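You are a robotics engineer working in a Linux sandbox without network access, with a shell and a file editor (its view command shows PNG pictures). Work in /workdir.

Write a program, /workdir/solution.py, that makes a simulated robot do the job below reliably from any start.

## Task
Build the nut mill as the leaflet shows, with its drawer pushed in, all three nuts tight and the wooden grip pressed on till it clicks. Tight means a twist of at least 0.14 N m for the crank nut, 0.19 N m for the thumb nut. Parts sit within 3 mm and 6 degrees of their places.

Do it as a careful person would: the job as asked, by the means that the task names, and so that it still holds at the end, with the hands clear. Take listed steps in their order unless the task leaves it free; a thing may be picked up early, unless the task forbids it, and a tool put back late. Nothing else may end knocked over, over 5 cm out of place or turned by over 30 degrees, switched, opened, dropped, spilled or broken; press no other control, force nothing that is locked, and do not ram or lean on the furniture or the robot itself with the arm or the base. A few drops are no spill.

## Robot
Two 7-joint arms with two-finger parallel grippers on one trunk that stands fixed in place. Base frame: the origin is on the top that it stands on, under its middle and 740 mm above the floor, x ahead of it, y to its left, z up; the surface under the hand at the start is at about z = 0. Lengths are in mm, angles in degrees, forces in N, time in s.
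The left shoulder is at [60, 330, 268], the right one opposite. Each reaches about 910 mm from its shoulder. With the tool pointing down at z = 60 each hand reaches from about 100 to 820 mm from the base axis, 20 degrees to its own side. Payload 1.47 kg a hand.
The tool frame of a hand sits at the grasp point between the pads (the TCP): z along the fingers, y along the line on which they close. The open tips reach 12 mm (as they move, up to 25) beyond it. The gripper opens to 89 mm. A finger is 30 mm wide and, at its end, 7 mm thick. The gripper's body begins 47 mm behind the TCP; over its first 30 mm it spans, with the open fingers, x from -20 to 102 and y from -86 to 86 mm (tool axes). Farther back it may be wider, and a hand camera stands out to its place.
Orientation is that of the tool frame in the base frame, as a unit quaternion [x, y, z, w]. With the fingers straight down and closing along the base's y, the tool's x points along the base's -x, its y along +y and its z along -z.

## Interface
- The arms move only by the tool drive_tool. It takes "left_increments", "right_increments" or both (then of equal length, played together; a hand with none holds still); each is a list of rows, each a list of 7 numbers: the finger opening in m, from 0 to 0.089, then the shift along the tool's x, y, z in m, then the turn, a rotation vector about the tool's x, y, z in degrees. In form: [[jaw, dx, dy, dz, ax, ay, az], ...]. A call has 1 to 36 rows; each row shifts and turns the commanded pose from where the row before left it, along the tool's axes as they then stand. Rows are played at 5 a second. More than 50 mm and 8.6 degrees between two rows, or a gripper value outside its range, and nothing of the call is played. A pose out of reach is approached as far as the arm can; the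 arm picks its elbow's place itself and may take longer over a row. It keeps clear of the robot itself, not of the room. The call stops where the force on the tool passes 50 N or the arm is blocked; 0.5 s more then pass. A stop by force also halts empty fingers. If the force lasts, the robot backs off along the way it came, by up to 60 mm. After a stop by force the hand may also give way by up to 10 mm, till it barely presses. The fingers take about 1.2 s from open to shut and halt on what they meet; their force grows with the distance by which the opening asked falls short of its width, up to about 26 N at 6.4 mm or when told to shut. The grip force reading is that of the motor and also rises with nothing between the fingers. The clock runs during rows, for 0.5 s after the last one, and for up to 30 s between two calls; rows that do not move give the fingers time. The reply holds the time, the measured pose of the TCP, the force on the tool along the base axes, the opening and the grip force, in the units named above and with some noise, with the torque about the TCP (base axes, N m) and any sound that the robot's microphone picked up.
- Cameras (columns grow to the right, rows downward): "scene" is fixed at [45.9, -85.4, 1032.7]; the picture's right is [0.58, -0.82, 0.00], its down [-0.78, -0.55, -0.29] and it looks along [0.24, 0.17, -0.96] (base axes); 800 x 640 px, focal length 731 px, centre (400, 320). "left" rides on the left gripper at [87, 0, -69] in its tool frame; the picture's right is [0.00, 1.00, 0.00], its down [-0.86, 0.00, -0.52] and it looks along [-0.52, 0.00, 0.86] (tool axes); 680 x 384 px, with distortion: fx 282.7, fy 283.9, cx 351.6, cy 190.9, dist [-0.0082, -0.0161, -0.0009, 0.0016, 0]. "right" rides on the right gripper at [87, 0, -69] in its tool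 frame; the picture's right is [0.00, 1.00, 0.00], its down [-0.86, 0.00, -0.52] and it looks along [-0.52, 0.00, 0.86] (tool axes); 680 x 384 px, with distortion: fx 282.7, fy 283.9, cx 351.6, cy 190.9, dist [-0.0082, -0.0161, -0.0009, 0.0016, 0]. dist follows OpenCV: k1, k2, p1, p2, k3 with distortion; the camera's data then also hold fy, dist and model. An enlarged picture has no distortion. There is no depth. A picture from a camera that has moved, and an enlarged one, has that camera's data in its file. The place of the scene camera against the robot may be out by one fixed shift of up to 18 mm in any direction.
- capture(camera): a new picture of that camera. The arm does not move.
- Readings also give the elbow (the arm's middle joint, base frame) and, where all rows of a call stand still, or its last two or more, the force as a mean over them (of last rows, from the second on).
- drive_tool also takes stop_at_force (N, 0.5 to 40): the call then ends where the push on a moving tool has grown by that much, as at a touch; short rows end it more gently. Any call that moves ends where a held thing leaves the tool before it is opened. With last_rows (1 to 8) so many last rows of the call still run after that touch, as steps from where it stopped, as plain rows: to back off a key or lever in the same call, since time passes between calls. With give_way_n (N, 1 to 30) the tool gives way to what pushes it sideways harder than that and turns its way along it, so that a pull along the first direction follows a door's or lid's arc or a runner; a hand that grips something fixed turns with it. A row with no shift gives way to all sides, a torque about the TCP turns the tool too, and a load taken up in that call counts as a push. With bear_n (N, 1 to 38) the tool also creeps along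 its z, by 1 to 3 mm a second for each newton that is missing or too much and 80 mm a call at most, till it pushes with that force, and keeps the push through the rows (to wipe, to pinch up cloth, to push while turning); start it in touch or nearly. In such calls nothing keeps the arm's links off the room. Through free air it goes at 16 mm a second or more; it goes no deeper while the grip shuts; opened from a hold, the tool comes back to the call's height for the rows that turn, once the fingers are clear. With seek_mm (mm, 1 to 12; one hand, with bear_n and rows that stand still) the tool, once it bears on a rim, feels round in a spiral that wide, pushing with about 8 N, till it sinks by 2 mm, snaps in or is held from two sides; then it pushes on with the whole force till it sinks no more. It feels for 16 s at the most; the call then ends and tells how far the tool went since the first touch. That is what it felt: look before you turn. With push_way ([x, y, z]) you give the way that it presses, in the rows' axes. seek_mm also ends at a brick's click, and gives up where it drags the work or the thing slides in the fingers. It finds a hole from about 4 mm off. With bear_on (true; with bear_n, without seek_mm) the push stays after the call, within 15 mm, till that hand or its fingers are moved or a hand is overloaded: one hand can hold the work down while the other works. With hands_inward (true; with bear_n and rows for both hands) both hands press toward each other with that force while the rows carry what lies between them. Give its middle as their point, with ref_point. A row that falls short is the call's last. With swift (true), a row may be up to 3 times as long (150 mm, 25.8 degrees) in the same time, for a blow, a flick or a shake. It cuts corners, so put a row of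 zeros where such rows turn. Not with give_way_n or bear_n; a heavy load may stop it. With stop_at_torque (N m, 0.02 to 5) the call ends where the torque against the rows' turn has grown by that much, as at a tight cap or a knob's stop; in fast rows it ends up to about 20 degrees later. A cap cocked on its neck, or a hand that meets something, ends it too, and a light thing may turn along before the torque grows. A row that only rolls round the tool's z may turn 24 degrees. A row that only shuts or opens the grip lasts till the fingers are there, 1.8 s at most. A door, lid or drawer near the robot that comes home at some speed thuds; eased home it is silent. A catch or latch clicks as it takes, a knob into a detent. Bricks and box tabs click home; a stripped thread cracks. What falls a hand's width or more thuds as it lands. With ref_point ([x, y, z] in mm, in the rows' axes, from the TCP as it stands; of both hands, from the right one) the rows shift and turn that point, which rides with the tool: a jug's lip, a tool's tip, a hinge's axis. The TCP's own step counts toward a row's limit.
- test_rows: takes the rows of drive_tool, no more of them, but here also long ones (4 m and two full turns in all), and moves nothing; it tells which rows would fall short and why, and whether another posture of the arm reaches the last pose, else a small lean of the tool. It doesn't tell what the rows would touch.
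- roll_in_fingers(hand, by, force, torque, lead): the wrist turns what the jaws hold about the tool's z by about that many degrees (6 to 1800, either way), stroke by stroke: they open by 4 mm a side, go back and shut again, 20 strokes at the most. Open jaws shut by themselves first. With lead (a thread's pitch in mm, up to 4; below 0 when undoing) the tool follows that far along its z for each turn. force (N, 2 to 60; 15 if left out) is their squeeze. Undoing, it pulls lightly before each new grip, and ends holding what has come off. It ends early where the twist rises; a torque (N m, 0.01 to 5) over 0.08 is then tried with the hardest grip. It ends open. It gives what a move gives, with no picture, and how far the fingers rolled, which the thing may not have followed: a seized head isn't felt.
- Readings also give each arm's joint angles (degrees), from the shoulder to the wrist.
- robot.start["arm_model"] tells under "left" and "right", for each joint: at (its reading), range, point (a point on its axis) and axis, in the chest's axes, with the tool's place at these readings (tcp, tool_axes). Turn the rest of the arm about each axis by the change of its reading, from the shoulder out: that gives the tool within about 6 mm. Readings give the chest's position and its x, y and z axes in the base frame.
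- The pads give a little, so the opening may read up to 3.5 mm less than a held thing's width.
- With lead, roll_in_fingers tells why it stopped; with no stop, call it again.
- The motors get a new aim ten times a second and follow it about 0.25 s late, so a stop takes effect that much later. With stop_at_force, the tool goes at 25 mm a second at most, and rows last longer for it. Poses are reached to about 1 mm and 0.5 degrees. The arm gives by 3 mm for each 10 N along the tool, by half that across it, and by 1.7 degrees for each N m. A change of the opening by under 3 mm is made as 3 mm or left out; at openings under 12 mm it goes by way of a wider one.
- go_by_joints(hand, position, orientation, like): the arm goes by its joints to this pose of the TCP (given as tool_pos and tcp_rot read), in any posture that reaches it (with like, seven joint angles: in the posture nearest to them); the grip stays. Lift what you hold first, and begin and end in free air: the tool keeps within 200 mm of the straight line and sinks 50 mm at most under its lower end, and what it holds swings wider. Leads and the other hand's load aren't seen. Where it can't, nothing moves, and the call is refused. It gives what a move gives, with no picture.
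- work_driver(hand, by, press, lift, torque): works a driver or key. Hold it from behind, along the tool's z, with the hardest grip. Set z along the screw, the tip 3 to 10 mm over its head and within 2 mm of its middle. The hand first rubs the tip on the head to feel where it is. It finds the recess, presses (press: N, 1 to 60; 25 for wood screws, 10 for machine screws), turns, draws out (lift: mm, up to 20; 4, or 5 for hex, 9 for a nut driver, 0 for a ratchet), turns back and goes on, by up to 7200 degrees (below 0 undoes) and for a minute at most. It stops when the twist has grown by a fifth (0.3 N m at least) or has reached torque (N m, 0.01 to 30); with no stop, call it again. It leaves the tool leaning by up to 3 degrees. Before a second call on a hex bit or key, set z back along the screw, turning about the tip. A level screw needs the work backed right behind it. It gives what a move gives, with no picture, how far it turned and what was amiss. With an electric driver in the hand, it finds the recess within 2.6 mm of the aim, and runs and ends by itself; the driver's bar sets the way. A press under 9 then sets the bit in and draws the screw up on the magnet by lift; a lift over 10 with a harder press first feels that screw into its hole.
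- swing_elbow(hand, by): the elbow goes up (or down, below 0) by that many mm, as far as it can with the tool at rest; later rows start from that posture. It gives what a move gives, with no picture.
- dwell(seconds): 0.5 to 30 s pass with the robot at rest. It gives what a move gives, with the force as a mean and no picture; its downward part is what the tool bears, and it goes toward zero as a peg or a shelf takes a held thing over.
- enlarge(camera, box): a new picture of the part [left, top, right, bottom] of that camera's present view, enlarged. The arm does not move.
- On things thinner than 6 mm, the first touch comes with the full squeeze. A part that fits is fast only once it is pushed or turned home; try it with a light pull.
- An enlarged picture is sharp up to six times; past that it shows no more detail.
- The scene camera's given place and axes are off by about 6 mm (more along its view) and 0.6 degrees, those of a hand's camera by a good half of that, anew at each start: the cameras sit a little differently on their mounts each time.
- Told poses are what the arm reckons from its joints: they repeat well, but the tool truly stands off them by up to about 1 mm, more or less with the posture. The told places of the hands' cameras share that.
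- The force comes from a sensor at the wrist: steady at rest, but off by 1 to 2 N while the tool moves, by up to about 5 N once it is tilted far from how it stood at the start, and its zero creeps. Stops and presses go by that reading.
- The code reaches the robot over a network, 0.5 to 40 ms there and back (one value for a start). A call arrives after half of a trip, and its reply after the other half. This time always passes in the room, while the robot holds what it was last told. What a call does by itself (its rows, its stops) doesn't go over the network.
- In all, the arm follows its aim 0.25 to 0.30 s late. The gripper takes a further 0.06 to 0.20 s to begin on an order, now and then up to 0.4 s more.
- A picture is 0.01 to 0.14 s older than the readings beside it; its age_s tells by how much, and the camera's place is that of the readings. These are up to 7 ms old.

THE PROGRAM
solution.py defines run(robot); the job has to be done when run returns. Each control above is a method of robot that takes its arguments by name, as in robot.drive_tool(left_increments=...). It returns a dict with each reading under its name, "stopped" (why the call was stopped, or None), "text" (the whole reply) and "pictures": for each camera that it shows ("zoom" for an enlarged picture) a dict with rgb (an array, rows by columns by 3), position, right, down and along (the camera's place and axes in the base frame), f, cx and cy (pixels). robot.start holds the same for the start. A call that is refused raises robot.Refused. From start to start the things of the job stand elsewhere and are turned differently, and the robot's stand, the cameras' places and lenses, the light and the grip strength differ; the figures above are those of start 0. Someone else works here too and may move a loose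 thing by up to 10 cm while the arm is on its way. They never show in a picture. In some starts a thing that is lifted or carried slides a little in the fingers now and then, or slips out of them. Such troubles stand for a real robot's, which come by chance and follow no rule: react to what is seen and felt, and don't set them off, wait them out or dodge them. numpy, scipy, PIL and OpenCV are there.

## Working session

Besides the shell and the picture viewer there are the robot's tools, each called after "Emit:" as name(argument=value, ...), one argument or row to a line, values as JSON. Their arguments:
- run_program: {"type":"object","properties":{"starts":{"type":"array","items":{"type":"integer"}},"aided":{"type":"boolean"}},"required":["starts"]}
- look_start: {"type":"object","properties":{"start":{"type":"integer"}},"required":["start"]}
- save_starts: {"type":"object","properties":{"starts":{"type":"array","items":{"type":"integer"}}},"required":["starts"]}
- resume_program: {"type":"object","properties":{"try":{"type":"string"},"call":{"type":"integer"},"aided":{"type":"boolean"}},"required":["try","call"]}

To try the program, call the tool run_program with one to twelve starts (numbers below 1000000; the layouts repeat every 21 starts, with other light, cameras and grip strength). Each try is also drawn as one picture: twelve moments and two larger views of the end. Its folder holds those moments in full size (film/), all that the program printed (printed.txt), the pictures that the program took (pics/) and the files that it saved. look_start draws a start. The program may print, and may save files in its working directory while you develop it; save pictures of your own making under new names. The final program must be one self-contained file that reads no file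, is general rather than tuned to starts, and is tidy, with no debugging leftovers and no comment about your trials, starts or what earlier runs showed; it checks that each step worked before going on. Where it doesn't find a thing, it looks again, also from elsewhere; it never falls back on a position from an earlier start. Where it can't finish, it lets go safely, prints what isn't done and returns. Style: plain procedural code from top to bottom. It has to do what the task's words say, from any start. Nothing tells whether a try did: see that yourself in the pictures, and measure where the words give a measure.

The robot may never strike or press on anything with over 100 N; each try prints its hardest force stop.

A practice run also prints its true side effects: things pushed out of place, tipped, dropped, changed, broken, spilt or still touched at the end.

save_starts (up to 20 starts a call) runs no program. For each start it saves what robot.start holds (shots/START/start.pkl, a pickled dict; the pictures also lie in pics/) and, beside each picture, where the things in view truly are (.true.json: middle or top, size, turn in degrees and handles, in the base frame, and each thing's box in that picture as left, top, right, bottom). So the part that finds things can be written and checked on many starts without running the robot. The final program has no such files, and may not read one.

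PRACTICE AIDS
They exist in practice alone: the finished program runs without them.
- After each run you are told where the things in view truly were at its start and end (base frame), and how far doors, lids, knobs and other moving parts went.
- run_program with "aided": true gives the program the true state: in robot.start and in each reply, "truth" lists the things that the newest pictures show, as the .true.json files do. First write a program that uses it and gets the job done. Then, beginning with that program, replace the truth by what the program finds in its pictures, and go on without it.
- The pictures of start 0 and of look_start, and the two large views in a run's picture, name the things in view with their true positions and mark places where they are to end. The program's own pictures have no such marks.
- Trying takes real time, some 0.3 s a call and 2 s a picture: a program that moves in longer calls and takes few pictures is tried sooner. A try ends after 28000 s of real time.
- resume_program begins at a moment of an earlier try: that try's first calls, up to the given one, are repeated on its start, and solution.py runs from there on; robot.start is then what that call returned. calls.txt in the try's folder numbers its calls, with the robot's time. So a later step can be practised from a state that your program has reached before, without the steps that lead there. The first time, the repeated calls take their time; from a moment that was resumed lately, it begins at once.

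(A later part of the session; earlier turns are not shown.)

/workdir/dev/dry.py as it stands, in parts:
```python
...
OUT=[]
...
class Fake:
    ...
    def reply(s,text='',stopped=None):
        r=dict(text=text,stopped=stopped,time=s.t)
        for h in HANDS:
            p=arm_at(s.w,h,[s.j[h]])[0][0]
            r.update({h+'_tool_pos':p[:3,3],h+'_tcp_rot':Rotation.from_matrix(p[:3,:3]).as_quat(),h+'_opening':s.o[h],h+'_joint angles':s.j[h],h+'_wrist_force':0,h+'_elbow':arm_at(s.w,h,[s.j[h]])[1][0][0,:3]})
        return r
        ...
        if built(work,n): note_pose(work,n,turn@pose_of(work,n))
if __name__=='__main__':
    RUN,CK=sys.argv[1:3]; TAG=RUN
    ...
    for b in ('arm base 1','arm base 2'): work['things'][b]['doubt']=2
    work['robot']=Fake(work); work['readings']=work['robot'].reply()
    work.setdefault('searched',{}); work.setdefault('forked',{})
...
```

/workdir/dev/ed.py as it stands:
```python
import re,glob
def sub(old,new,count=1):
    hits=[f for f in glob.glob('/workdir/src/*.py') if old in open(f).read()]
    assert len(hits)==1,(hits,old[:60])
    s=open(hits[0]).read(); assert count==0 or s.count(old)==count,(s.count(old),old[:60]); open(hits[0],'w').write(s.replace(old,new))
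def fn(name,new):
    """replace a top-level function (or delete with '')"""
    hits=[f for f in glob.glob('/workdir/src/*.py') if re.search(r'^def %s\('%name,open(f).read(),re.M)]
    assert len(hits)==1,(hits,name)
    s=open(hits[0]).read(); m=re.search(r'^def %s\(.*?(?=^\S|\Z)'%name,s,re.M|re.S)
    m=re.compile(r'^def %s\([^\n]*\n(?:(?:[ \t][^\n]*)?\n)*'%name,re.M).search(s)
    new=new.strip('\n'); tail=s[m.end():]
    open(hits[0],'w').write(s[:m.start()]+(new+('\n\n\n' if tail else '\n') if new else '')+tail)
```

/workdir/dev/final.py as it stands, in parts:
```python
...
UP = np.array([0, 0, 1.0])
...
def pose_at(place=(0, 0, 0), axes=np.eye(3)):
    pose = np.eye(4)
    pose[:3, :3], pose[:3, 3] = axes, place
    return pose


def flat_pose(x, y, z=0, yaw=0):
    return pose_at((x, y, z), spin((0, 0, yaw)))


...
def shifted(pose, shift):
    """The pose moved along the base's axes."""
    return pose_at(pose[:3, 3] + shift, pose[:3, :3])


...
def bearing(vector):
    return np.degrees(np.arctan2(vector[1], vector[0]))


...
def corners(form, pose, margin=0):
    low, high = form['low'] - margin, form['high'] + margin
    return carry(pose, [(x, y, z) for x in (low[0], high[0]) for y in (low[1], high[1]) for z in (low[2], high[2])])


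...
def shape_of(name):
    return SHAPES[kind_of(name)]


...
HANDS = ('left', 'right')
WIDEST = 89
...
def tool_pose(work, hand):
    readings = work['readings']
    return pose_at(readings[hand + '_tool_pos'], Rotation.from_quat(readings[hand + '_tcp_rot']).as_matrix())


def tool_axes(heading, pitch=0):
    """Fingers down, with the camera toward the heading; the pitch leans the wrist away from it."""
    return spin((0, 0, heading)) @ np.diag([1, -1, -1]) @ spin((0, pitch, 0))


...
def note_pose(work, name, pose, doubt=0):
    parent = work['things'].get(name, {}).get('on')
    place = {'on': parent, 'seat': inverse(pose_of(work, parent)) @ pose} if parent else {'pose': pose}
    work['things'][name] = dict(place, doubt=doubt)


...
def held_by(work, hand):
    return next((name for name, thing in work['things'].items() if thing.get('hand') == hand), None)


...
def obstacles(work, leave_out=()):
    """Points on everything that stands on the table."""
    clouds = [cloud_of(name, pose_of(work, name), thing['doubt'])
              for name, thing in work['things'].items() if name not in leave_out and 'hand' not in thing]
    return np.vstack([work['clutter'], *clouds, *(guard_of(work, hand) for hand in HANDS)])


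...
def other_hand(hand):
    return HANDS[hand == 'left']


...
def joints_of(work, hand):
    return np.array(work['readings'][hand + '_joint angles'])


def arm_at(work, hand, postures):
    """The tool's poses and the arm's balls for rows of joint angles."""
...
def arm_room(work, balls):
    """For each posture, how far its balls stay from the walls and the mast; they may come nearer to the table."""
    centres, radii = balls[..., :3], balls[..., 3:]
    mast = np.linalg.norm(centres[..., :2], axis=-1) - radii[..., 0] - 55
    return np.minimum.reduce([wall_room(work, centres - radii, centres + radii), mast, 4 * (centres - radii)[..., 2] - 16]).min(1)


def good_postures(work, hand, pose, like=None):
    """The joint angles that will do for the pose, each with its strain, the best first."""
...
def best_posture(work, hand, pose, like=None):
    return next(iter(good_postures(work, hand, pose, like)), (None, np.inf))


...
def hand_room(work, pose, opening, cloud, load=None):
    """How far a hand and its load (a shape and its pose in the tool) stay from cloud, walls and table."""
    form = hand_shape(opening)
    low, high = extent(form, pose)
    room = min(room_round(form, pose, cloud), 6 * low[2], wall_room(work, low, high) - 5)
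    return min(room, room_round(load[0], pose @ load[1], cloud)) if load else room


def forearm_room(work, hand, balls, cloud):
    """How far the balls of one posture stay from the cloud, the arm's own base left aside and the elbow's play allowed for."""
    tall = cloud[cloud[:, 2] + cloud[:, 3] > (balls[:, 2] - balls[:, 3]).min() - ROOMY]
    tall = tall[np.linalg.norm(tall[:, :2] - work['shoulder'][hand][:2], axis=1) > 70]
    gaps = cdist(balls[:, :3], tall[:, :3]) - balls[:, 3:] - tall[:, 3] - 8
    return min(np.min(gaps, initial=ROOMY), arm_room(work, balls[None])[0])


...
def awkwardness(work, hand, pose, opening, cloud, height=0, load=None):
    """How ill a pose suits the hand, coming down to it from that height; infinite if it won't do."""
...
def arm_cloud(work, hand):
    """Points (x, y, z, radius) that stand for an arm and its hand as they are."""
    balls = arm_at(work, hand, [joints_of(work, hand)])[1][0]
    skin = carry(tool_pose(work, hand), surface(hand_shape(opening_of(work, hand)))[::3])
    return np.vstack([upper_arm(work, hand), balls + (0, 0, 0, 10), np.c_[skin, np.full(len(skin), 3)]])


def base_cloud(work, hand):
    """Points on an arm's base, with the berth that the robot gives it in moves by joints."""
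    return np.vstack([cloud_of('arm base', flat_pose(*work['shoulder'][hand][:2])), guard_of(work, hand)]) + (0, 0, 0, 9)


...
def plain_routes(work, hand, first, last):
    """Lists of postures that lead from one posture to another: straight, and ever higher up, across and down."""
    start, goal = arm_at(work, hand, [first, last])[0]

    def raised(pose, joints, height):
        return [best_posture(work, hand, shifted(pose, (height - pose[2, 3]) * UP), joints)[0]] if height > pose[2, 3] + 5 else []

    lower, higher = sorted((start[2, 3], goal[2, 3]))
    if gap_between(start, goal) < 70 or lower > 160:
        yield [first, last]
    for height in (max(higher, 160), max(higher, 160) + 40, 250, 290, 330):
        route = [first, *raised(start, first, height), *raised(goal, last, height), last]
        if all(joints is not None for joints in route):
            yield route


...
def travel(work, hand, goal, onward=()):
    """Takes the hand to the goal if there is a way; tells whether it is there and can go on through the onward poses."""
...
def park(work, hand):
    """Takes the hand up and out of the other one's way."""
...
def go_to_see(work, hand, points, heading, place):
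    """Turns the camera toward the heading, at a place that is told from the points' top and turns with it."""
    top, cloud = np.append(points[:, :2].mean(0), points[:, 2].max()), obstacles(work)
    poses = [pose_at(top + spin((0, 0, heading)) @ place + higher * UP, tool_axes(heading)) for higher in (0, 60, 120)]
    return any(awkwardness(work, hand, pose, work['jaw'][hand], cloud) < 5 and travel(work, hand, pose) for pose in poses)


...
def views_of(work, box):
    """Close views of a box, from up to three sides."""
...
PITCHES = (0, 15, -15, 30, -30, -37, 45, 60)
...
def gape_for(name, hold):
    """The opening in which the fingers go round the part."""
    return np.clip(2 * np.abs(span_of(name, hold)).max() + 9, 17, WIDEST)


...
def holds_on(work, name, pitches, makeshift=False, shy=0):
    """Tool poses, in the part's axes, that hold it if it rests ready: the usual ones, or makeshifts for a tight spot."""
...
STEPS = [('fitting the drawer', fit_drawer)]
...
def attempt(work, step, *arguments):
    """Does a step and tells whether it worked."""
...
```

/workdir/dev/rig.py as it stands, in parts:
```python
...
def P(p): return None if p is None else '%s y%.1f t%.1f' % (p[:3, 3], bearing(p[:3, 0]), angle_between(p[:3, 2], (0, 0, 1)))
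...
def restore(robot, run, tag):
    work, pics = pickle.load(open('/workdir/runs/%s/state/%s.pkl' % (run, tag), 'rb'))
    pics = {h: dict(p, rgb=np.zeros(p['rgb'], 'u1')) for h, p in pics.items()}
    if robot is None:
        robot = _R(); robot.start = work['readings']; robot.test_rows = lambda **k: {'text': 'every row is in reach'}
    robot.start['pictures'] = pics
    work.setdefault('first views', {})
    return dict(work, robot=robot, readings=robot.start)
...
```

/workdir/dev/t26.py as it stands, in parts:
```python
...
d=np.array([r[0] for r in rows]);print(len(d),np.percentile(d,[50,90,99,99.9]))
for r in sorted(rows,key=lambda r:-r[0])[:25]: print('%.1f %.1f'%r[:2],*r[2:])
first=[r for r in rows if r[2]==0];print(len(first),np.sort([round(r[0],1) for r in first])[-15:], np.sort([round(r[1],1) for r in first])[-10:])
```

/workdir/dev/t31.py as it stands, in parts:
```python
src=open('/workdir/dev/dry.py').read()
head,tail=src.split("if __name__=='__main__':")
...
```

```bash
cd /workdir; cat src/55_finding.py
```

```text
# ---------------------------------------------------------------------------------------------
# Finding things in wide views
# ---------------------------------------------------------------------------------------------

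CELL = 5
LYING_TILT = {'grip': 82, 'hopper': 73, 'shaft': 96}
# The ways in which the parts that are not round may lie after a fall.
FALLEN = {'shaft': [(0, tilt, 0) for tilt in (84, 96, 106)], 'bar': [(90, 0, 0), (0, 9, 0)],
          'crank': [(90, 0, 0), (-90, 0, 0), (0, 194, 0), (0, 105, 0)], 'drawer': [(0, 90, 0), (0, -90, 0), (-90, 0, 0), (0, 180, 0)]}
# Things that look much the same after half a turn, and the point that they turn about.
HALF_TURNS = {'drawer': (0, 9.8, 18.5), 'crank': (37.5, 0, 5), 'board': (0, 0, 0)}


def half_turned(kind, pose):
    pivot = pose_at(carry(pose, HALF_TURNS[kind]))
    return pivot @ turned((0, 0, 180)) @ inverse(pivot) @ pose


def stances(kind, fallen):
    """Rotations in which a part comes to rest."""
    turns = [(0, 0, 0)] + [(0, tilt, 0) for tilt in (-14, 12) if kind == 'crank']
    if kind == 'grip' or fallen and kind in ROUND:
        turns.append((0, LYING_TILT.get(kind, 90), 0))
    if fallen and kind in ROUND and kind not in TWO_FACED:
        turns.append((0, 180, 0))
    return [spin(turn) for turn in turns + FALLEN.get(kind, []) * fallen]


def level_cells(low, high, z=0):
    return np.stack(np.meshgrid(*map(np.arange, low, high, (CELL, CELL)), [z], indexing='ij'), -1)[:, :, 0]


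def unexplained(work, view, margin=2.5, but=()):
    """Colours of the pixels that no known thing, but for the named ones, accounts for; the rest is -1."""
    known = [(shape_of(name), pose_of(work, name)) for name in work['things'] if name not in but]
    return np.where(silhouette(view, view['screens'] + known, margin), -1, colours(view).astype(np.int8))


def relief(work):
    """A view from far above that has the heights of the low things for its picture."""
    view = {'pose': pose_at((400, 0, 1e6), tool_axes(0)), 'f': 5e5, 'centre': np.array([300, 600]), 'rgb': np.zeros((1200, 600))}
    for name in work['things']:
        for solid in shape_of(name)['solids']:
            piece = shape([solid]), pose_of(work, name)
            top = extent(*piece)[1][2]
            if top < (65 if name in ('body', 'mast') else 100):
                view['rgb'] = np.maximum(view['rgb'], top * silhouette(view, [piece], -2))
    return view


def grounds_for(kind):
    """The things on which such a part would stand out by its colour."""
    return [name for name in ('body', 'board', 'bar', 'drawer') if COLOURS_OF[name] != COLOURS_OF[kind]]


def grounded(ground, form, pose, shifts):
    """The level shifts, each with the rise that has the shape rest on the relief."""
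    skin = carry(pose, surface(form)[::len(surface(form)) // 150 + 1])[:, None] + shifts
    rises = (pick_out(ground, ground['rgb'], skin, 0) - skin[..., 2]).max(0).clip(-carry(pose, surface(form))[:, 2].min())
    return shifts + np.outer(rises, UP)


def likely_places(kind, cells, views, images, count, compact=False):
    """The cells that show the kind's colour in most views; if compact, in a patch no wider than its foot."""
    hits, seen = np.zeros((2, *cells.shape[:2]), np.float32)
    for view, image in zip(views, images):
        colour = pick_out(view, image, cells, -1)
        hits += np.isin(colour, COLOURS_OF[kind])
        seen += colour >= 0
    size = np.mean((SHAPES[kind]['high'] - SHAPES[kind]['low'])[:2]) / CELL
    share = (hits / (seen + 0.5)) ** 2
    heat = cv2.GaussianBlur(share, (0, 0), 0.3 * size) - cv2.GaussianBlur(share, (0, 0), 0.8 * size)
    if compact and size < 10:
        heat -= cv2.GaussianBlur(share, (0, 0), 1.2 * size)
    heat *= seen > 0
    places, least = [], max(0.01, 0.1 * heat.max())
    while len(places) < (count if size < 12 else count / 3.5) and heat.max() > least:
        row, column = np.unravel_index(heat.argmax(), heat.shape)
        places.append(cells[row, column])
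        cv2.circle(heat, (int(column), int(row)), int(0.6 * size) + 1, 0, -1)
    return places


def best_views(views, form, place, others):
    """The views that show best what may stand at the place, cut down to it."""
    reach = np.linalg.norm(form['high'] - form['low']) / 2 + 12
    box = place + np.array([(x, y, z) for x in (-reach, 0, reach) for y in (-reach, 0, reach) for z in (3, form['high'][2])])
    core, worth = (box + box.mean(0)) / 2, []
    for view in views:
        pixels, depth = project(view, core)
        shown = in_picture(view, pixels) & ~hidden(core, view['pose'][:3, 3], [*view['screens'], *others])
        worth.append(shown.mean() ** 2 * view['f'] / depth.mean())
    return [cropped(views[i], box) for i in np.argsort(worth)[::-1][:4] if worth[i] > 0.3 * max(worth)]


def colour_share(form, pose, wanted, views):
    """How much of the shape's outline is filled with the wanted colours."""
    hits = total = 0
    for view in views:
        inside = silhouette(view, [(form, pose)], -1) & ~silhouette(view, view['screens'])
        hits, total = hits + np.isin(colours(view)[inside], wanted).sum(), total + inside.sum()
    return hits / (total + 20)


def colour_match(kind, pose, views):
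    """How well the colours suit a part at that pose, from 0 to 1."""
    share = colour_share(SHAPES[kind], pose, COLOURS_OF[kind], views)
    knob = shape(SHAPES['drawer']['solids'][-1:])
    knob_seen = colour_share(knob, pose, BRASS, views) - colour_share(knob, pose, TABLE, views) if kind == 'drawer' else 1
    return min(1, (4 if kind == 'collar' else 2) * share) * np.clip(0.7 + 0.8 * knob_seen, 0.2, 1)


def exposure(form, pose, views, others):
    """How far the other things leave the shape in sight, from 0 to 1; a few edges alone may fit by chance."""
    shown, whole = (sum(len(visible_edges(form, pose, view, some)[0]) for view in views) for some in (others, ()))
    return min(1, 1.6 * shown / (whole + 1))


def rated(kind, form, pose, views, others, span=2, free=False):
    """The pose drawn onto the views, after its score; if free, it may also tilt and rise."""
    play = np.array([3, 3, 3, 5, 5, 5]) if free or kind == 'crank' else 3 * LEVEL_PLAY
    pose, match = fit(form, pose, views, play, (1.5 * span, span, 2, 1.2, 0.8), others)
    return match * colour_match(kind, pose, views) * (exposure(form, pose, views, others) if free else 1), pose


def placings(form, axes, place, ground):
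    """Poses all round the vertical, each with the shifts that it is to be tried at, and how far apart those are."""
    size = np.linalg.norm(np.ptp(corners(form, pose_at(axes=axes))[:, :2], axis=0))
    grain = max(1.5, size / 35)
    for yaw in range(0, 360, 8 if size > 55 else 15):
        pose, shifts = resting(form, spin((0, 0, yaw)) @ axes, place), level_grid(8 + size / 8, grain)
        if ground:
            shifts = level_grid(8 + size / 2, grain)
            spots = carry(inverse(pose), middle_of(form, pose) - shifts)
            shifts = grounded(ground, form, pose, shifts[((spots > form['low'] - 7) & (spots < form['high'] + 7)).all(1)])
            pose, shifts = shifted(pose, np.median(shifts, 0)), shifts - np.median(shifts, 0)
        yield pose, shifts, grain


def try_at(work, kind, form, place, views, turns, ground=None):
    """For each stance, the pose near the place that suits the views best, after its score; with a relief, it lies on that."""
    others = things_near(work, place, None)
    views, offers = best_views(views, form, place, others), []
    for axes in turns if views else ():
        count = 1 if kind in (*ROUND, 'shaft') and abs(axes[2, 2]) > 0.999 else 23 if kind in ('body', 'bar') else None
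        (pose, _), grain = max(((sweep(form, [pose], views[:2], shifts, grain, others), grain)
                                for pose, shifts, grain in islice(placings(form, axes, place, ground), count)), key=lambda found: found[0][1])
        offers.append(rated(kind, form, pose, views, others, 2 * grain, bool(ground)))
        if kind in HALF_TURNS:
            offers.append(rated(kind, form, half_turned(kind, offers[-1][1]), views, others, 2, bool(ground)))
        if kind in ('body', 'board'):
            offers += [rated(kind, form, find_near(form, pose, views, 26, 5, others)[0], views, others) for _, pose in offers]
    return offers


def cells_to_search(work, height):
    low, high = work['table']
    if 'body' in work['things']:
        middle = pose_of(work, 'body')[:2, 3]
        low, high = np.maximum(low, middle - 700), np.minimum(high, middle + 700)
    return level_cells(low, high, height)


def best_first(offers):
    return sorted(offers, key=lambda offer: -offer[0])


def best_of(offers):
    return best_first([(0, None), *offers])[0]


def offers_for(work, kind, form, views, images):
    """Poses in which such a thing may stand on the table, after their scores."""
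    height = {'body': 55, 'board': 8, 'crank': 12, 'grip': 14, 'spacer': 30}.get(kind, 0.8 * form['high'][2])
    places = likely_places(kind, cells_to_search(work, height), views, images, 10, compact=True)
    return [best_of(try_at(work, kind, form, place * (1, 1, 0), views, stances(kind, False))) for place in places]


def offers_for_fallen(work, kind, views, images):
    """Poses in which such a part may lie after their scores: where something new is seen, anywhere on the table, and on other things."""
    ground, cells = relief(work), cells_to_search(work, 8)
    heights = pick_out(ground, ground['rgb'], cells, 0)
    then, now = (gap_map(work, work[key])[cell_of(work, cells)] for key in ('first clutter', 'clutter'))
    raised = [unexplained(work, view, but=grounds_for(kind)) for view in views]
    places = []
    for where, z, pictures in ((now < then - 10, 0, images), (now > -1, 0, images), (heights > 0, heights, raised)):
        fresh = likely_places(kind, cells + np.where(where, z, 1e4)[..., None] * UP, views, pictures, 6)
        places += [place for place in fresh if all(np.linalg.norm(place - other) > 12 for other in places)]
    return [best_of(try_at(work, kind, SHAPES[kind], place - 8 * UP, views, stances(kind, True), ground)) for place in places]


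def own_support(form, pose, rival, views, others):
    """How far the views bear out the edges that the shape shows at that pose and not at the rival one."""
    total = 0
    for view in views:
        points, _, offset, weight, pixel = edge_misses(form, pose, view, 0.4, others)
        gaps = cdist(project(view, points)[0], visible_edges(form, rival, view, others)[1]).min(1, initial=1e3) * pixel
        total += (weight * np.exp(-(offset / np.hypot(0.4, 0.7 * pixel)) ** 2) - 0.22)[gaps > 2].sum()
    return total


def pose_from_near(work, kind, place, views):
    """How such a part lies at the place, from close views, after a score."""
    form, ground, others = SHAPES[kind], relief(work), things_near(work, place, None)
    place = np.append(place[:2], min(pick_out(ground, ground['rgb'], place, 0), place[2]))
    turns = stances(kind, True) + [spin((0, tilt, 0)) for tilt in (20, 50, 72, 110, 135, 160) if kind in ROUND]
    pivot = pose_at(HALF_TURNS.get(kind, (form['low'] + form['high']) / 2))

    def refined(pose, turn=(0, 0, 0)):
        pose, match = fit(form, pose @ pivot @ turned(turn) @ inverse(pivot), views, np.array([2, 2, 2, 4, 4, 4]), (3, 2, 1, 0.6, 0.4), others)
        return match * colour_match(kind, pose, views) * exposure(form, pose, views, others), pose

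    offers = [refined(pose) for _, pose in best_first(try_at(work, kind, form, place, views, turns, ground))[:6]]
    for turns in (np.vstack([np.eye(3), -np.eye(3)]) * 10, np.eye(3) * 180 * (kind not in TWO_FACED)):
        offers += [refined(pose, turn) for _, pose in best_first(offers)[:1] for turn in turns]
    score, pose = best_of(offers)
    for rival_score, rival in best_first(offers):
        if rival_score > 0.65 * score and angle_between(pose[:3, 2], rival[:3, 2]) > 40 and \
                own_support(form, rival, pose, views, others) > own_support(form, pose, rival, views, others):
            score, pose = rival_score, rival
    if score and kind in TWO_FACED and tilt_of(pose) > 90:
        pose = pose @ pivot @ turned((180, 0, 0)) @ inverse(pivot)
    if score and tilt_of(pose) < 3:
        pose = fit(form, flat_pose(*pose[:2, 3], pose[2, 3] * (pose[2, 3] > 4), yaw_of(pose)), views, LEVEL_PLAY, others=others)[0]
    return score, pose


def still_there(work, name, views):
    """Whether the views show the thing where it was last."""
    form, pose, others = form_of(work, name), pose_of(work, name), neighbours(work, name)
    views = best_views(views, form, middle_of(form, pose) - UP * form['high'][2] / 2, others)
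    score, found = rated(kind_of(name), form, pose, views, others) if views else (0, pose)
    log('   still there', name, '%.2f' % score, gap_between(pose, found))
    if score > 0.15:
        note_pose(work, name, found, 1)
    return score > 0.15


def overlaps(work, name, pose):
    """Whether a part at that pose would take the room of another thing."""
    form = shape_of(name)
    for other in work['things']:
        gaps = distance_to(shape_of(other), carry(inverse(pose_of(work, other)) @ pose, surface(form)))
        middle = carry(inverse(pose), [middle_of(shape_of(other), pose_of(work, other))])
        if np.mean(gaps < (2 if other in PARTS else -3)) > 0.3 or other in PARTS and distance_to(form, middle)[0] < 0:
            return True
    return False


def missing_part(work, kind):
    return next((name for name in PARTS if kind_of(name) == kind and name not in work['things']), None)


def find_parts(work, views):
    """Adds the parts that stand plainly in the views."""
    images = [unexplained(work, view) for view in views]
    kinds = sorted({kind_of(name) for name in PARTS if name not in work['things']})
    offers = [(*offer, kind) for kind in kinds for offer in offers_for(work, kind, SHAPES[kind], views, images)]
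    for score, pose, kind in best_first(offers):
        name = missing_part(work, kind)
        if name and score > 0.22 and not overlaps(work, name, pose):
            note_pose(work, name, pose, 2)
            log('   found', name, P(pose), '%.2f' % score)


def find_stand(work, name, views):
    """Finds the mill's body or the board, with the parts that sit on it."""
    things = work['things']
    if name in things and still_there(work, name, views):
        return
    if name in things:
        group = {other: things.pop(other) for other in (*riders(work, name), name)}
    else:
        group = {part: {'on': name, 'seat': seat, 'doubt': 2} for part, seat in ON_BOARD.items() if name == 'board'}
    form = dict(SHAPES[name], fitted=[(shape_of(part), thing['seat']) for part, thing in group.items() if part != name])
    score, pose = best_of(offers_for(work, name, form, views, [unexplained(work, view) for view in views]))
    log('   found', name, pose is not None and P(pose), '%.2f' % score)
    if score > 0.08 or name in group:
        things.update(group)
    if score <= 0.08:
        raise RuntimeError(f'the {name} is not to be seen')
    if name == 'body' and name in group and pose[:3, 0] @ group[name]['pose'][:3, 0] < 0:
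        pose = pose @ turned((0, 0, 180))
    note_pose(work, name, pose, 2)


def find_table(work, views):
    """Sets the bounds of the top that the views show; walls are taken to stand on them."""
    cells = level_cells((-100, -1000), (1000, 1200))
    blue = np.zeros(cells.shape[:2], bool)
    for view in views:
        # A camera's aim is in doubt, so the farther off a cell is, the more of the top has to show behind it.
        doubt = (np.linalg.norm(cells - view['pose'][:3, 3], axis=-1, keepdims=True) - 400).clip(0) / 22
        blue |= pick_out(view, colours(view), cells + doubt * UP, -1) == TABLE
    labels, sizes = cv2.connectedComponentsWithStats(cv2.morphologyEx(np.uint8(blue), cv2.MORPH_OPEN, np.ones((7, 7))))[1:3]
    points = cells[np.isin(labels, 1 + np.flatnonzero(sizes[1:, 4] > 400))][:, :2]
    arms = np.vstack([arm_cloud(work, hand) for hand in HANDS])
    low, high = (arms[:, :2] - arms[:, 3:] + 10).min(0), (arms[:, :2] + arms[:, 3:] - 10).max(0)
    points = np.vstack([points, (points[0, 0], low[1]), high])
    work['table'] = np.array([points.min(0), points.max(0)])


def find_leaflets(work, views):
    form, (near, far) = SHAPES['leaflet'], work['table']
    shifts = np.array([(x, y, 0) for x in np.arange(far[0] - 150, far[0] - 60, 6) for y in np.arange(near[1], far[1], 6)])
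    inner, outer = form['edges'][::4, :3] * (0.94, 0.95, 0.9) + (0, 0, 12), form['edges'][::4, :3] * (1.1, 1.05, 1)
    for name in ('leaflet 1', 'leaflet 2'):
        scores = np.zeros(len(shifts))
        for view in views:
            a, b = (pick_out(view, colours(view), shifts[:, None] + points, -1) for points in (inner, outer))
            scores += ((a == PALE) & (b == TABLE)).sum(1) - (a == TABLE).sum(1)
        place = shifts[scores.argmax()]
        near_views = [cropped(view, corners(form, pose_at(place), 20)) for view in views]
        pose, match = fit(form, pose_at(place), near_views, 10 * LEVEL_PLAY, (12, 6, 3, 2))
        log('   leaflet', P(pose), match, scores.max())
        if match > 0.12 and scores.max() > 20:
            note_pose(work, name, pose, 3)
        shifts = shifts[np.abs(shifts[:, 1] - place[1]) > 400]


def find_clutter(work, views):
    """Points on whatever else stands on the table: what several views show in front of it, and none as bare."""
    (x0, y0), (x1, y1) = work['table']
    top, images = shape([block(x0 + 15, x1 - 15, y0 + 15, y1 - 15, 0, 0)]), []
    for view in views:
        rows, columns = np.indices(view['rgb'].shape[:2])[:, ::4, ::4]
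        inside = buried(top, onto_level(view, np.dstack([columns, rows])).reshape(-1, 3), -0.1).reshape(rows.shape)
        shadows = (colours(view) == DARK) & (unexplained(work, dict(view, screens=[]), 14) < 0)
        images.append((unexplained(work, view, 4) > TABLE) & ~shadows & (cv2.resize(np.uint8(inside), view['rgb'].shape[1::-1]) > 0))
    cells = level_cells(*work['table'])
    height = np.zeros(cells.shape[:2], np.float32)
    for z in range(3, 125, 8):
        votes, spots = np.zeros(height.size), np.arange(height.size)
        for view, image in zip(views, images):
            points = cells.reshape(-1, 3)[spots] + (0, 0, z)
            votes[spots] += pick_out(view, image, points, False)
            bare = pick_out(view, colours(view), points, -1) == TABLE
            votes[spots[bare]], spots = 0, spots[~bare]
        solid = cv2.morphologyEx(np.uint8(votes >= (2 if z < 90 else 3)).reshape(height.shape), cv2.MORPH_OPEN, np.ones((2, 2)))
        height[solid > 0] = z + 5
    work['height'] = height
    lowest = cv2.erode(height, np.ones((3, 3)))
    work['clutter'] = np.array([(*cells[i, j, :2], z, 4) for i, j in np.argwhere(height)
                                for z in np.arange(height[i, j], lowest[i, j] - 1, -8)]).reshape(-1, 4)
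```

```bash
cd /workdir; cat > /tmp/e3.py <<'EOF'
import sys; sys.path.insert(0,'/workdir/dev')
from ed import *
fn('go_to_see','''def go_to_see(work, hand, points, heading, place, pitch=0):
    """Turns the camera toward the heading, at a place that is told from the points' top and turns with it."""
    top, cloud = pose_at((*points[:, :2].mean(0), points[:, 2].max()), tool_axes(heading, pitch)), obstacles(work)
    poses = [top @ pose_at((place + higher * UP) * (1, -1, -1)) for higher in (0, 60, 120)]
    return any(awkwardness(work, hand, pose, work['jaw'][hand], cloud) < 5 and travel(work, hand, pose) for pose in poses)
''')
fn('views_of','''def views_of(work, box):
    """Close views of a box, from up to three sides; slanting ones where a hand cannot stand over it."""
    views, hands = [], sorted(HANDS, key=lambda hand: np.linalg.norm(box.mean(0) - work['shoulder'][hand]))
    for pitch, hand in product((0, 45, -35, 70), hands):
        if len(views) < 2 and not held_by(work, hand):
            out, work['jaw'][hand] = bearing(box.mean(0) - work['shoulder'][hand]), WIDEST
            park(work, other_hand(hand))
            for roll, ahead in ((0, 20), (110, 20), (-110, 20), (0, 100), (60, -30), (-60, -30), (160, 60), (-160, 60)):
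                if len(views) < 3 and go_to_see(work, hand, box, out + roll, (ahead, 0, 55), pitch):
                    views.append(look(work, hand, box))
    return views
''')
EOF
python /tmp/e3.py; cat > dev/t33.py <<'EOF'
src=open('/workdir/dev/dry.py').read()
exec(src.split("if __name__=='__main__':")[0])
def look(work,hand,box): print('   view',hand,P(tool_pose(work,hand))); return 1
work=restore(None,'057_start179','mishap256'); TAG='x'
work['robot']=Fake(work); work['readings']=work['robot'].reply()
p=flat_pose(16,214); box=corners(shape_of('ring'),p,20)
t=time.time(); print(len(views_of(work,box)),time.time()-t)
note_pose(work,'ring',p,1)
work['clutter']=work['clutter'][np.linalg.norm(work['clutter'][:,:2]-(16,214),axis=1)>70]
print(attempt(work,move_aside,'ring'),time.time()-t)
print('\n'.join(OUT))
EOF
python dev/t33.py | cut -c1-200
```

```text
Still running in the background as job /tmp/bash_jobs.1000/6ed5b544d6ee (pid 16955).
```

```bash
cd /workdir; kill -- -$(cat /tmp/bash_jobs.1000/6ed5b544d6ee/pid); cat /tmp/bash_jobs.1000/6ed5b544d6ee/stdout; cat > dev/t34.py <<'EOF'
src=open('/workdir/dev/dry.py').read()
exec(src.split("if __name__=='__main__':")[0])
def look(work,hand,box): print('   view',hand,P(tool_pose(work,hand)),flush=True); return 1
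def log(*a): print(*a,flush=True)
work=restore(None,'057_start179','mishap256'); TAG='x'
work['robot']=Fake(work); work['readings']=work['robot'].reply()
p=flat_pose(16,214); box=corners(shape_of('ring'),p,20)
note_pose(work,'ring',p,1)
work['clutter']=work['clutter'][np.linalg.norm(work['clutter'][:,:2]-(16,214),axis=1)>70]
name='ring'; cloud=obstacles(work,[name]); t=time.time()
for hand in HANDS:
    for hold in holds_on(work,name,PITCHES):
        j,s=best_posture(work,hand,p@hold)
        a=awkwardness(work,hand,p@hold,gape_for(name,hold),cloud,40)
        if np.isfinite(a): print(hand,P(p@hold),j,'%.1f %.1f'%(s,a))
print(time.time()-t,flush=True)
del work['things']['ring']
print(len(views_of(work,box)),time.time()-t)
EOF
timeout 100 python dev/t34.py | cut -c1-200
```

```text
left [ 14.4 213.6  38.3] y15.0 t150.0 [138.7 -23.7  -5.2 176.3 -20.5  55.6 165.3] 5.8 6.5
left [ 14.6 213.2  38.3] y30.0 t150.0 [119.9 -20.8   9.7 174.1  -8.9  54.8 165.1] 4.3 5.0
left [ 14.8 212.8  38.3] y45.0 t150.0 [ 97.7 -20.5  28.  172.3   3.5  55.5 163.9] 3.7 5.0
left [ 15.2 212.6  38.3] y60.0 t150.0 [ 75.8 -23.2  45.9 170.9  16.4  57.8 162. ] 4.0 5.9
left [ 14.3 214.   38.3] y180.0 t150.0 [-169.2  -47.   -63.4  175.7  -57.1   78.9    4.4] 6.5 9.3
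left [ 14.4 213.6  38.3] y-165.0 t150.0 [162.3 -26.7 -33.8 175.2 -33.8  60.6  -4.7] 3.0 3.7
left [ 14.6 213.2  38.3] y-150.0 t150.0 [133.  -20.5  -5.9 173.8 -15.6  55.9  -9.9] 1.5 2.1
left [ 14.8 212.8  38.3] y-135.0 t150.0 [124.8 -18.5  -3.8 172.2  -9.6  56.   -6.1] 1.0 1.5
left [ 15.2 212.6  38.3] y-120.0 t150.0 [114.2 -17.5   0.8 171.3  -2.8  56.   -3. ] 1.1 2.9
left [ 12.  214.   38.3] y180.0 t143.0 [154.9 -17.8 -11.1 174.  -27.7  58.8 -12.7] 1.7 3.0
left [ 12.2 213.   38.3] y-165.0 t143.0 [140.4 -13.8  -2.8 170.8 -19.6  58.4 -11.5] 0.3 1.0
left [ 12.6 212.   38.3] y-150.0 t143.0 [113.6 -11.7  18.2 168.3  -9.5  58.4 -12.1] 0.2 0.8
left [ 13.2 211.2  38.3] y-135.0 t143.0 [100.9 -10.1  23.5 166.4  -3.9  59.3  -9.2] 0.8 1.2
left [ 14.  210.6  38.3] y-120.0 t143.0 [114.5  -8.4   0.9 165.3  -3.   60.1  -2.2] 1.7 4.0
left [  9.5 214.   37.9] y0.0 t135.0 [125.   -7.5  25.5 168.5 -20.8  60.3 166.5] 3.1 3.9
left [  9.7 212.3  37.9] y15.0 t135.0 [ 95.3  -5.3  46.9 164.7 -14.9  61.7 167.9] 3.6 4.2
left [ 10.4 210.8  37.9] y30.0 t135.0 [ 50.6 -13.   86.2 161.9  -0.   62.4 161.5] 4.2 5.0
left [ 11.4 209.4  37.9] y45.0 t135.0 [-143.1   24.9  -85.4  159.1   16.6   66.7  153.2] 4.8 5.8
left [ 12.8 208.4  37.9] y60.0 t135.0 [-154.6   22.   -83.7  157.8   18.1   68.2  158.7] 6.3 10.6
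left [  5.1 214.   35.5] y0.0 t120.0 [-154.    17.4  -47.   157.6  -11.1   66.7  163.3] 3.3 3.9
left [  5.5 211.2  35.5] y15.0 t120.0 [-158.3   23.2  -51.4  153.4   -1.4   69.4  158.8] 3.3 3.8
left [  6.6 208.6  35.5] y30.0 t120.0 [-163.5   29.2  -55.1  149.7    7.9   73.2  154.8] 3.6 4.1
left [  8.3 206.3  35.5] y45.0 t120.0 [159.5  20.  -31.3 147.4   0.6  74.9 168.4] 4.4 4.9
left [ 10.6 204.6  35.5] y60.0 t120.0 [-168.4   51.5  -66.9  143.6   31.7   88.5  140.7] 7.8 18.5
left [  5.5 216.8  35.5] y-15.0 t120.0 [-142.4   13.7  -48.9  162.4  -18.    64.1  165.6] 3.5 5.9
right [ 16.3 213.5  36.9] y-60.0 t165.0 [  35.9   45.3   57.7  119.4  -58.2   32.6 -169.7] 8.3 12.2
right [ 14.3 214.   38.3] y0.0 t150.0 [150.8  52.9 -54.7 103.6  15.7  50.4  95.5] 5.0 12.4
right [ 14.3 214.   38.3] y180.0 t150.0 [150.8  52.9 -54.7 103.6  15.7  50.4 -84.5] 4.8 7.6
right [ 14.4 213.6  38.3] y-165.0 t150.0 [ 157.6   53.6  -59.2  111.8   22.3   39.5 -101.8] 6.3 7.5
right [ 14.6 213.2  38.3] y-150.0 t150.0 [ 167.3   64.5  -68.2  116.8   49.8   36.4 -133.5] 9.9 11.4
right [ 12.  214.   38.3] y180.0 t143.0 [148.5  52.  -49.7 101.2   2.6  52.5 -73.7] 4.4 5.8
right [ 12.2 213.   38.3] y-165.0 t143.0 [153.3  48.3 -51.8 111.9  -1.3  38.2 -82.4] 4.8 6.2
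right [ 12.6 212.   38.3] y-150.0 t143.0 [ 170.1   66.7  -67.5  118.5   43.5   31.6 -125.3] 10.0 11.2
right [  9.5 214.   37.9] y0.0 t135.0 [149.3  55.7 -48.9  97.5  -3.7  57.  112.5] 4.5 5.4
right [  9.7 212.3  37.9] y15.0 t135.0 [151.8  48.4 -47.8 110.  -16.4  41.7 111.4] 4.3 5.8
right [  5.1 214.   35.5] y0.0 t120.0 [149.3  63.6 -46.5  88.9 -13.8  67.5 121.4] 4.4 5.0
right [  5.5 211.2  35.5] y15.0 t120.0 [151.8  53.6 -43.1 104.6 -31.7  52.  126.9] 3.9 4.4
right [  6.6 208.6  35.5] y30.0 t120.0 [149.2  44.1 -39.1 116.1 -57.   41.8 137.9] 4.7 5.5
right [  5.5 216.8  35.5] y-15.0 t120.0 [141.   72.6 -47.6  68.6  -3.4  86.4 122.1] 6.3 8.8
2.651524782180786
   no route left [320. 560. 300.] y40.0 t180.0
   no route left [ -8.7 214.3  97. ] y-0.7 t135.0
   no route left [-51.2 214.8 139.5] y-0.7 t135.0
   no route left [-93.6 215.4 181.9] y-0.7 t135.0
   view left [ 34.8 197.9  97. ] y139.3 t135.0
   view left [159.1 237.4 146.5] y-170.7 t135.0
   no route left [ 18.3 216.7 125.3] y49.3 t135.0
   no route left [ -9.4 184.5 167.7] y49.3 t135.0
2 73.33464241027832
```

```bash
cd /workdir; cat > dev/t33.py <<'EOF'
src=open('/workdir/dev/dry.py').read()
exec(src.split("if __name__=='__main__':")[0])
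def log(*a): print('%.0f'%time.process_time(),*a,flush=True)
work=restore(None,'057_start179','mishap256'); TAG='x'
work['robot']=Fake(work); work['readings']=work['robot'].reply()
p=flat_pose(16,214)
note_pose(work,'ring',p,1)
work['clutter']=work['clutter'][np.linalg.norm(work['clutter'][:,:2]-(16,214),axis=1)>70]
print(attempt(work,STEPS[1][1]))
EOF
timeout 120 python dev/t33.py 2>&1| cut -c1-200
```

```text
1 STEP ring 256 MB 85
13    no route left [ -5.3 201.7  75.8] y-150.0 t143.0
20    no route left [ -2.1 195.9  75.7] y-135.0 t150.0
30    no route left [ -3.1 208.9  75.8] y-165.0 t143.0
41    no route left [ -3.8 194.2  75.8] y-135.0 t143.0
50    no route left [ -3.1 203.   75.7] y-150.0 t150.0
58    no route left [  2.2 190.2  75.7] y-120.0 t150.0
66    no route left [  2.  214.   75.8] y180.0 t143.0
75    no route left [ -0.6 209.6  75.7] y-165.0 t150.0
84    no route left [ 14.  210.6  75.8] y-120.0 t143.0
95    no route left [ -3.1 203.   75.7] y30.0 t150.0
96    no route left [320. 560. 300.] y40.0 t180.0
107    no route right [  2.  214.   75.8] y180.0 t143.0
107    no route left [320. 560. 300.] y40.0 t180.0
119    no route right [ -1.  214.   75.5] y0.0 t135.0
119    no route left [320. 560. 300.] y40.0 t180.0
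```

```bash
cd /workdir; grep -n "'mast'" src/25_parts.py; cat > dev/t35.py <<'EOF'
src=open('/workdir/dev/dry.py').read()
exec(src.split("if __name__=='__main__':")[0])
work=restore(None,'057_start179','mishap256'); TAG='x'
work['robot']=Fake(work); work['readings']=work['robot'].reply()
p=flat_pose(16,214); note_pose(work,'ring',p,1)
work['clutter']=work['clutter'][np.linalg.norm(work['clutter'][:,:2]-(16,214),axis=1)>70]
hand='left'; work['jaw'][hand]=57
goal=pose_at((-5.3,201.7,75.8),tool_axes(-150,-37)); first=joints_of(work,hand); last=best_posture(work,hand,goal)[0]
print(first,last,P(tool_pose(work,hand)))
cloud = np.vstack([obstacles(work), arm_cloud(work, other_hand(hand)), *(base_cloud(work, arm) for arm in HANDS)])
for z in (0,30,60,90,130,170,220):
    q=shifted(goal,z*UP); j,s=best_posture(work,hand,q,last)
    if j is None: print(z,None); continue
    b=arm_at(work,hand,[j])[1][0]
    print(z,j,'%.1f hand %.0f fore %.0f arm %.0f'%(s,hand_room(work,q,89,cloud),forearm_room(work,hand,b,cloud),arm_room(work,b[None])[0]))
for route in plain_routes(work,hand,first,last):
    steps=np.vstack([np.linspace(a,b,8)[1:] for a,b in zip(route,route[1:])]); ps,bs=arm_at(work,hand,steps)
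    print('route',len(route))
    for q,b in zip(ps,bs): print('  ',P(q),'hand %.0f fore %.0f arm %.0f'%(hand_room(work,q,89,cloud),forearm_room(work,hand,b,cloud),arm_room(work,b[None])[0]))
    break
EOF
timeout 60 python dev/t35.py 2>&1| cut -c1-200
```

```text
133:    'mast': shape([lathe([(53, 0), (53, 90)]), lathe([(34, 90), (34, 700)], x=-12)]),
[-13.  -29.8  10.2 132.3   5.3  77.1  -5.4] [122.7 -16.4  10.6 163.5  -8.4  68.3 -12.5] [390.  330.3 300.5] y-0.1 t179.9
0 [122.7 -16.4  10.6 163.5  -8.4  68.3 -12.5] 0.1 hand 25 fore 25 arm 71
30 [129.  -22.    4.3 161.9  -9.2  75.9 -12.5] 0.1 hand 25 fore 25 arm 71
60 [132.6 -26.7   0.8 159.6  -9.7  83.1 -12.5] 0.2 hand 25 fore 25 arm 64
90 [123.3 -31.   10.  156.8  -6.6  88.9 -17.5] 1.1 hand 25 fore 25 arm 33
130 [126.8 -34.2   6.6 152.2  -7.7  97.  -17.5] 1.3 hand 25 fore 25 arm 26
170 [129.4 -36.    4.1 146.8  -8.6 104.5 -17.5] 1.4 hand 25 fore 24 arm 24
220 [132.3 -36.6   1.9 139.1  -9.5 113.1 -17.5] 1.2 hand 25 fore 25 arm 27
route 3
   [346.8 234.7 294.4] y-21.9 t174.8 hand 25 fore 25 arm 40
   [280.6 167.  290.4] y-43.4 t169.5 hand 25 fore 13 arm 13
   [204.5 130.3 288.3] y-64.8 t164.2 hand 25 fore -1 arm -1
   [130.7 122.6 288.4] y-86.2 t158.9 hand 25 fore 1 arm 1
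   [ 68.3 137.6 290.4] y-107.4 t153.6 hand -31 fore -14 arm -14
   [ 22.6 166.8 294.5] y-128.7 t148.3 hand 2 fore 7 arm 7
   [ -5.3 201.7 300.5] y-150.0 t143.0 hand 25 fore 25 arm 28
   [-13.1 192.2 267.3] y-149.7 t142.8 hand 25 fore 25 arm 35
   [-17.9 185.7 233.7] y-149.5 t142.7 hand 25 fore 25 arm 43
   [-20.  182.3 200. ] y-149.4 t142.6 hand 25 fore 25 arm 52
   [-19.5 182.3 166.9] y-149.5 t142.6 hand 25 fore 25 arm 62
   [-16.7 185.5 134.9] y-149.6 t142.7 hand 25 fore 25 arm 69
   [-11.8 192.  104.4] y-149.8 t142.8 hand 25 fore 25 arm 69
   [ -5.3 201.7  75.8] y-150.0 t143.0 hand 25 fore 25 arm 71
```

```bash
cd /workdir; cat > /tmp/e4.py <<'EOF'
import sys; sys.path.insert(0,'/workdir/dev')
from ed import *
sub('''    for height in (max(higher, 160), max(higher, 160) + 40, 250, 290, 330):
        route = [first, *raised(start, first, height), *raised(goal, last, height), last]
        if all(joints is not None for joints in route):
            yield route
''','''    halves = [([first, *raised(start, first, height)], [*raised(goal, last, height), last])
              for height in (max(higher, 160), max(higher, 160) + 40, 250, 290, 330)]
    halves = [(up, down) for up, down in halves if all(joints is not None for joints in up + down)]
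    yield from (up + down for up, down in halves)
    # To get past the mast, the arm swings round its first joint alone, in the shape that it has at either end.
    for up, down in halves:
        yield from (up + [np.append(swung[0], shaped[1:])] + down for swung, shaped in ((up[-1], down[0]), (down[0], up[-1])))
''')
EOF
python /tmp/e4.py; timeout 120 python dev/t33.py 2>&1| cut -c1-200
```

```text
1 STEP ring 256 MB 85
13    no route left [ -5.3 201.7  75.8] y-150.0 t143.0
25    no route left [ -2.1 195.9  75.7] y-135.0 t150.0
38    no route left [ -3.1 208.9  75.8] y-165.0 t143.0
49    no route left [ -3.8 194.2  75.8] y-135.0 t143.0
61    no route left [ -3.1 203.   75.7] y-150.0 t150.0
71    no route left [  2.2 190.2  75.7] y-120.0 t150.0
83    no route left [  2.  214.   75.8] y180.0 t143.0
95    no route left [ -0.6 209.6  75.7] y-165.0 t150.0
106    no route left [ 14.  210.6  75.8] y-120.0 t143.0
```

```bash
cd /workdir; cat >> dev/t35.py <<'EOF'
print('-----')
for z in (0,40,85,125,175,215):
    j=best_posture(work,hand,shifted(goal,z*UP),last)[0]
    ps,bs=arm_at(work,hand,[np.append(a,j[1:]) for a in range(0,130,10)])
    print(z,P(ps[0]),'hand',np.array([hand_room(work,q,89,cloud) for q in ps]).round(),'fore',np.array([forearm_room(work,hand,b,cloud) for b in bs]).round())
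print('--- other shapes at the mast')
for z in (130,160,200,250,300,350):
  for r in (130,150,170,190):
    best=(-99,)
    for rel,pitch in product(range(0,360,30),(0,-20,-37,20,45)):
        q=pose_at((*(work['shoulder'][hand][:2]+r*np.array([np.cos(np.radians(-102)),np.sin(np.radians(-102))])),z),tool_axes(-102+rel,pitch))
        h=hand_room(work,q,89,cloud)
        if h<=best[0]: continue
        for j,s in good_postures(work,hand,q)[:1]:
            m=min(h,forearm_room(work,hand,arm_at(work,hand,[j])[1][0],cloud))
            if m>best[0]: best=(m,rel,pitch,j)
    print(z,r,best)
EOF
timeout 100 python dev/t35.py 2>&1| sed -n '/-----/,$p' | cut -c1-240
```

```text
-----
0 [203.2 344.6  75.8] y-27.3 t143.0 hand [ 13.  14.  15.  17.  20.  14.  -2.   6. -10. -30. -13.  25.  25.] fore [25. 25. 25. 25. 25. 25. 25. 25.  2. -6.  4. 25. 25.]
40 [200.  363.6 115.8] y-19.6 t143.0 hand [ 25.  25.  25.  25.  25.  25.  25.  23.  24. -16. -29.  -3.  25.] fore [25. 25. 25. 24. 24. 25. 25. 25. 19. -1. -5.  9. 25.]
85 [197.  374.2 160.8] y-15.2 t143.0 hand [ 25.  25.  25.  25.  25.  25.  25.  25.  25.  -3. -27. -20.  25.] fore [25. 25. 12.  3. -2. -3.  1.  8. 20.  6. -6.  1. 23.]
125 [201.9 353.8 200.8] y-23.6 t143.0 hand [ 25.  25.  25.  25.  25.  25.  25.  25.   4. -25. -24.  17.  25.] fore [25. 25. 17.  6. -1. -4. -3.  3.  6. -5.  1. 12. 20.]
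175 [200.3 362.1 250.8] y-20.3 t143.0 hand [ 25.  25.  25.  25.  25.  25.  25.  25.  20. -18. -28.  -0.  25.] fore [ 25.  25.   8.  -5. -13. -18. -17. -12.  -2.  -3.  -3.   3.  12.]
215 [198.9 367.6 290.8] y-18.0 t143.0 hand [ 25.  25.  25.  25.  25.  25.  25.  25.  25. -12. -30. -10.  25.] fore [ 25.  23.   5.  -9. -18. -22. -22. -17.  -7.  -6.  -5.   1.  11.]
--- other shapes at the mast
130 130 (np.float64(24.190945262606192), 30, -37, array([ 96.7, -29.2, -10.7, 162.1,   5. ,  82.4,  14.8]))
130 150 (np.float64(25.0), 120, 45, array([126. , -22.2,   8.1, 160.4, -17.6,  82.6, 159.2]))
130 170 (np.float64(25.0), 60, -37, array([ 63.1, -27.5,  12.4, 161. ,  23.7,  80.6,  19.1]))
130 190 (np.float64(25.0), 60, 20, array([161. , -80.8, -36.9, 177.7, -54.4,  92.2, 118.4]))
160 130 (np.float64(22.545712129815286), 330, -37, array([121.3, -32.7,  -3.2, 159. ,  -9.4,  90. ,  -9.8]))
160 150 (np.float64(25.0), 120, 45, array([133. , -26.4,   1.5, 158. , -18.7,  89.8, 159.2]))
160 170 (np.float64(25.0), 120, 45, array([118.1, -23.3,  13.9, 155.4, -17.2,  86.8, 154.2]))
160 190 (np.float64(25.0), 60, 20, array([157.2, -78.1, -27.5, 174.2, -45.4,  91. , 113.4]))
200 130 (np.float64(20.144275909556484), 150, 45, array([102.3, -28.7,  16.2, 151.2,  -5.3,  99.6, 162.8]))
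200 150 (np.float64(25.0), 120, 45, array([139.3, -30.9,  -3.8, 153.9, -19.7,  98.8, 159.2]))
200 170 (np.float64(25.0), 120, 45, array([127.3, -27.1,   5.4, 151.5, -18.9,  95.5, 154.2]))
200 190 (np.float64(25.0), 90, 20, array([151.9, -60.7, -21. , 162.4, -33.1,  91.3, 135. ]))
250 130 (np.float64(25.0), 150, 20, array([ 154.7,  -64.2,  -25.9,  152.1,  -19.3,  109.3, -168.5]))
250 150 (np.float64(25.0), 120, 45, array([145.1, -34.5,  -7.7, 147.6, -20.6, 109. , 159.2]))
250 170 (np.float64(25.0), 120, 20, array([147.2, -55.3, -17.8, 151.7, -22.6, 100.9, 156.6]))
250 190 (np.float64(25.0), 90, 45, array([151.3, -41. ,  -4.2, 153.2, -32.4, 102.3, 140. ]))
300 130 (np.float64(25.0), 150, 20, array([ 156. ,  -61.5,  -23. ,  143.3,  -16.3,  115.4, -168.5]))
300 150 (np.float64(25.0), 120, 45, array([149.9, -36.1, -10.3, 140.2, -21.2, 118.2, 159.2]))
300 170 (np.float64(25.0), 90, 45, array([157.7, -45.5,  -4.7, 147.3, -31.1, 114. , 140. ]))
300 190 (np.float64(25.0), 30, 45, array([171.4, -90.9,   2.6, 167.3, -43.9, 106.6,  87.2]))
350 130 (np.float64(25.0), 30, 45, array([-134.9,  -77.7,    0.8,  149.9,  -32.6,  145. ,  132.2]))
350 150 (np.float64(25.0), 30, 45, array([-141.6,  -80.3,   -0. ,  151.5,  -39.2,  141.8,  122.2]))
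350 170 (np.float64(25.0), 30, 45, array([-156.6,  -82.5,    0.1,  154. ,  -45.3,  131.9,  107.2]))
350 190 (np.float64(25.0), 30, 45, array([-169.2,  -83.2,   -1.4,  155.8,  -48.8,  122. ,   97.2]))
```

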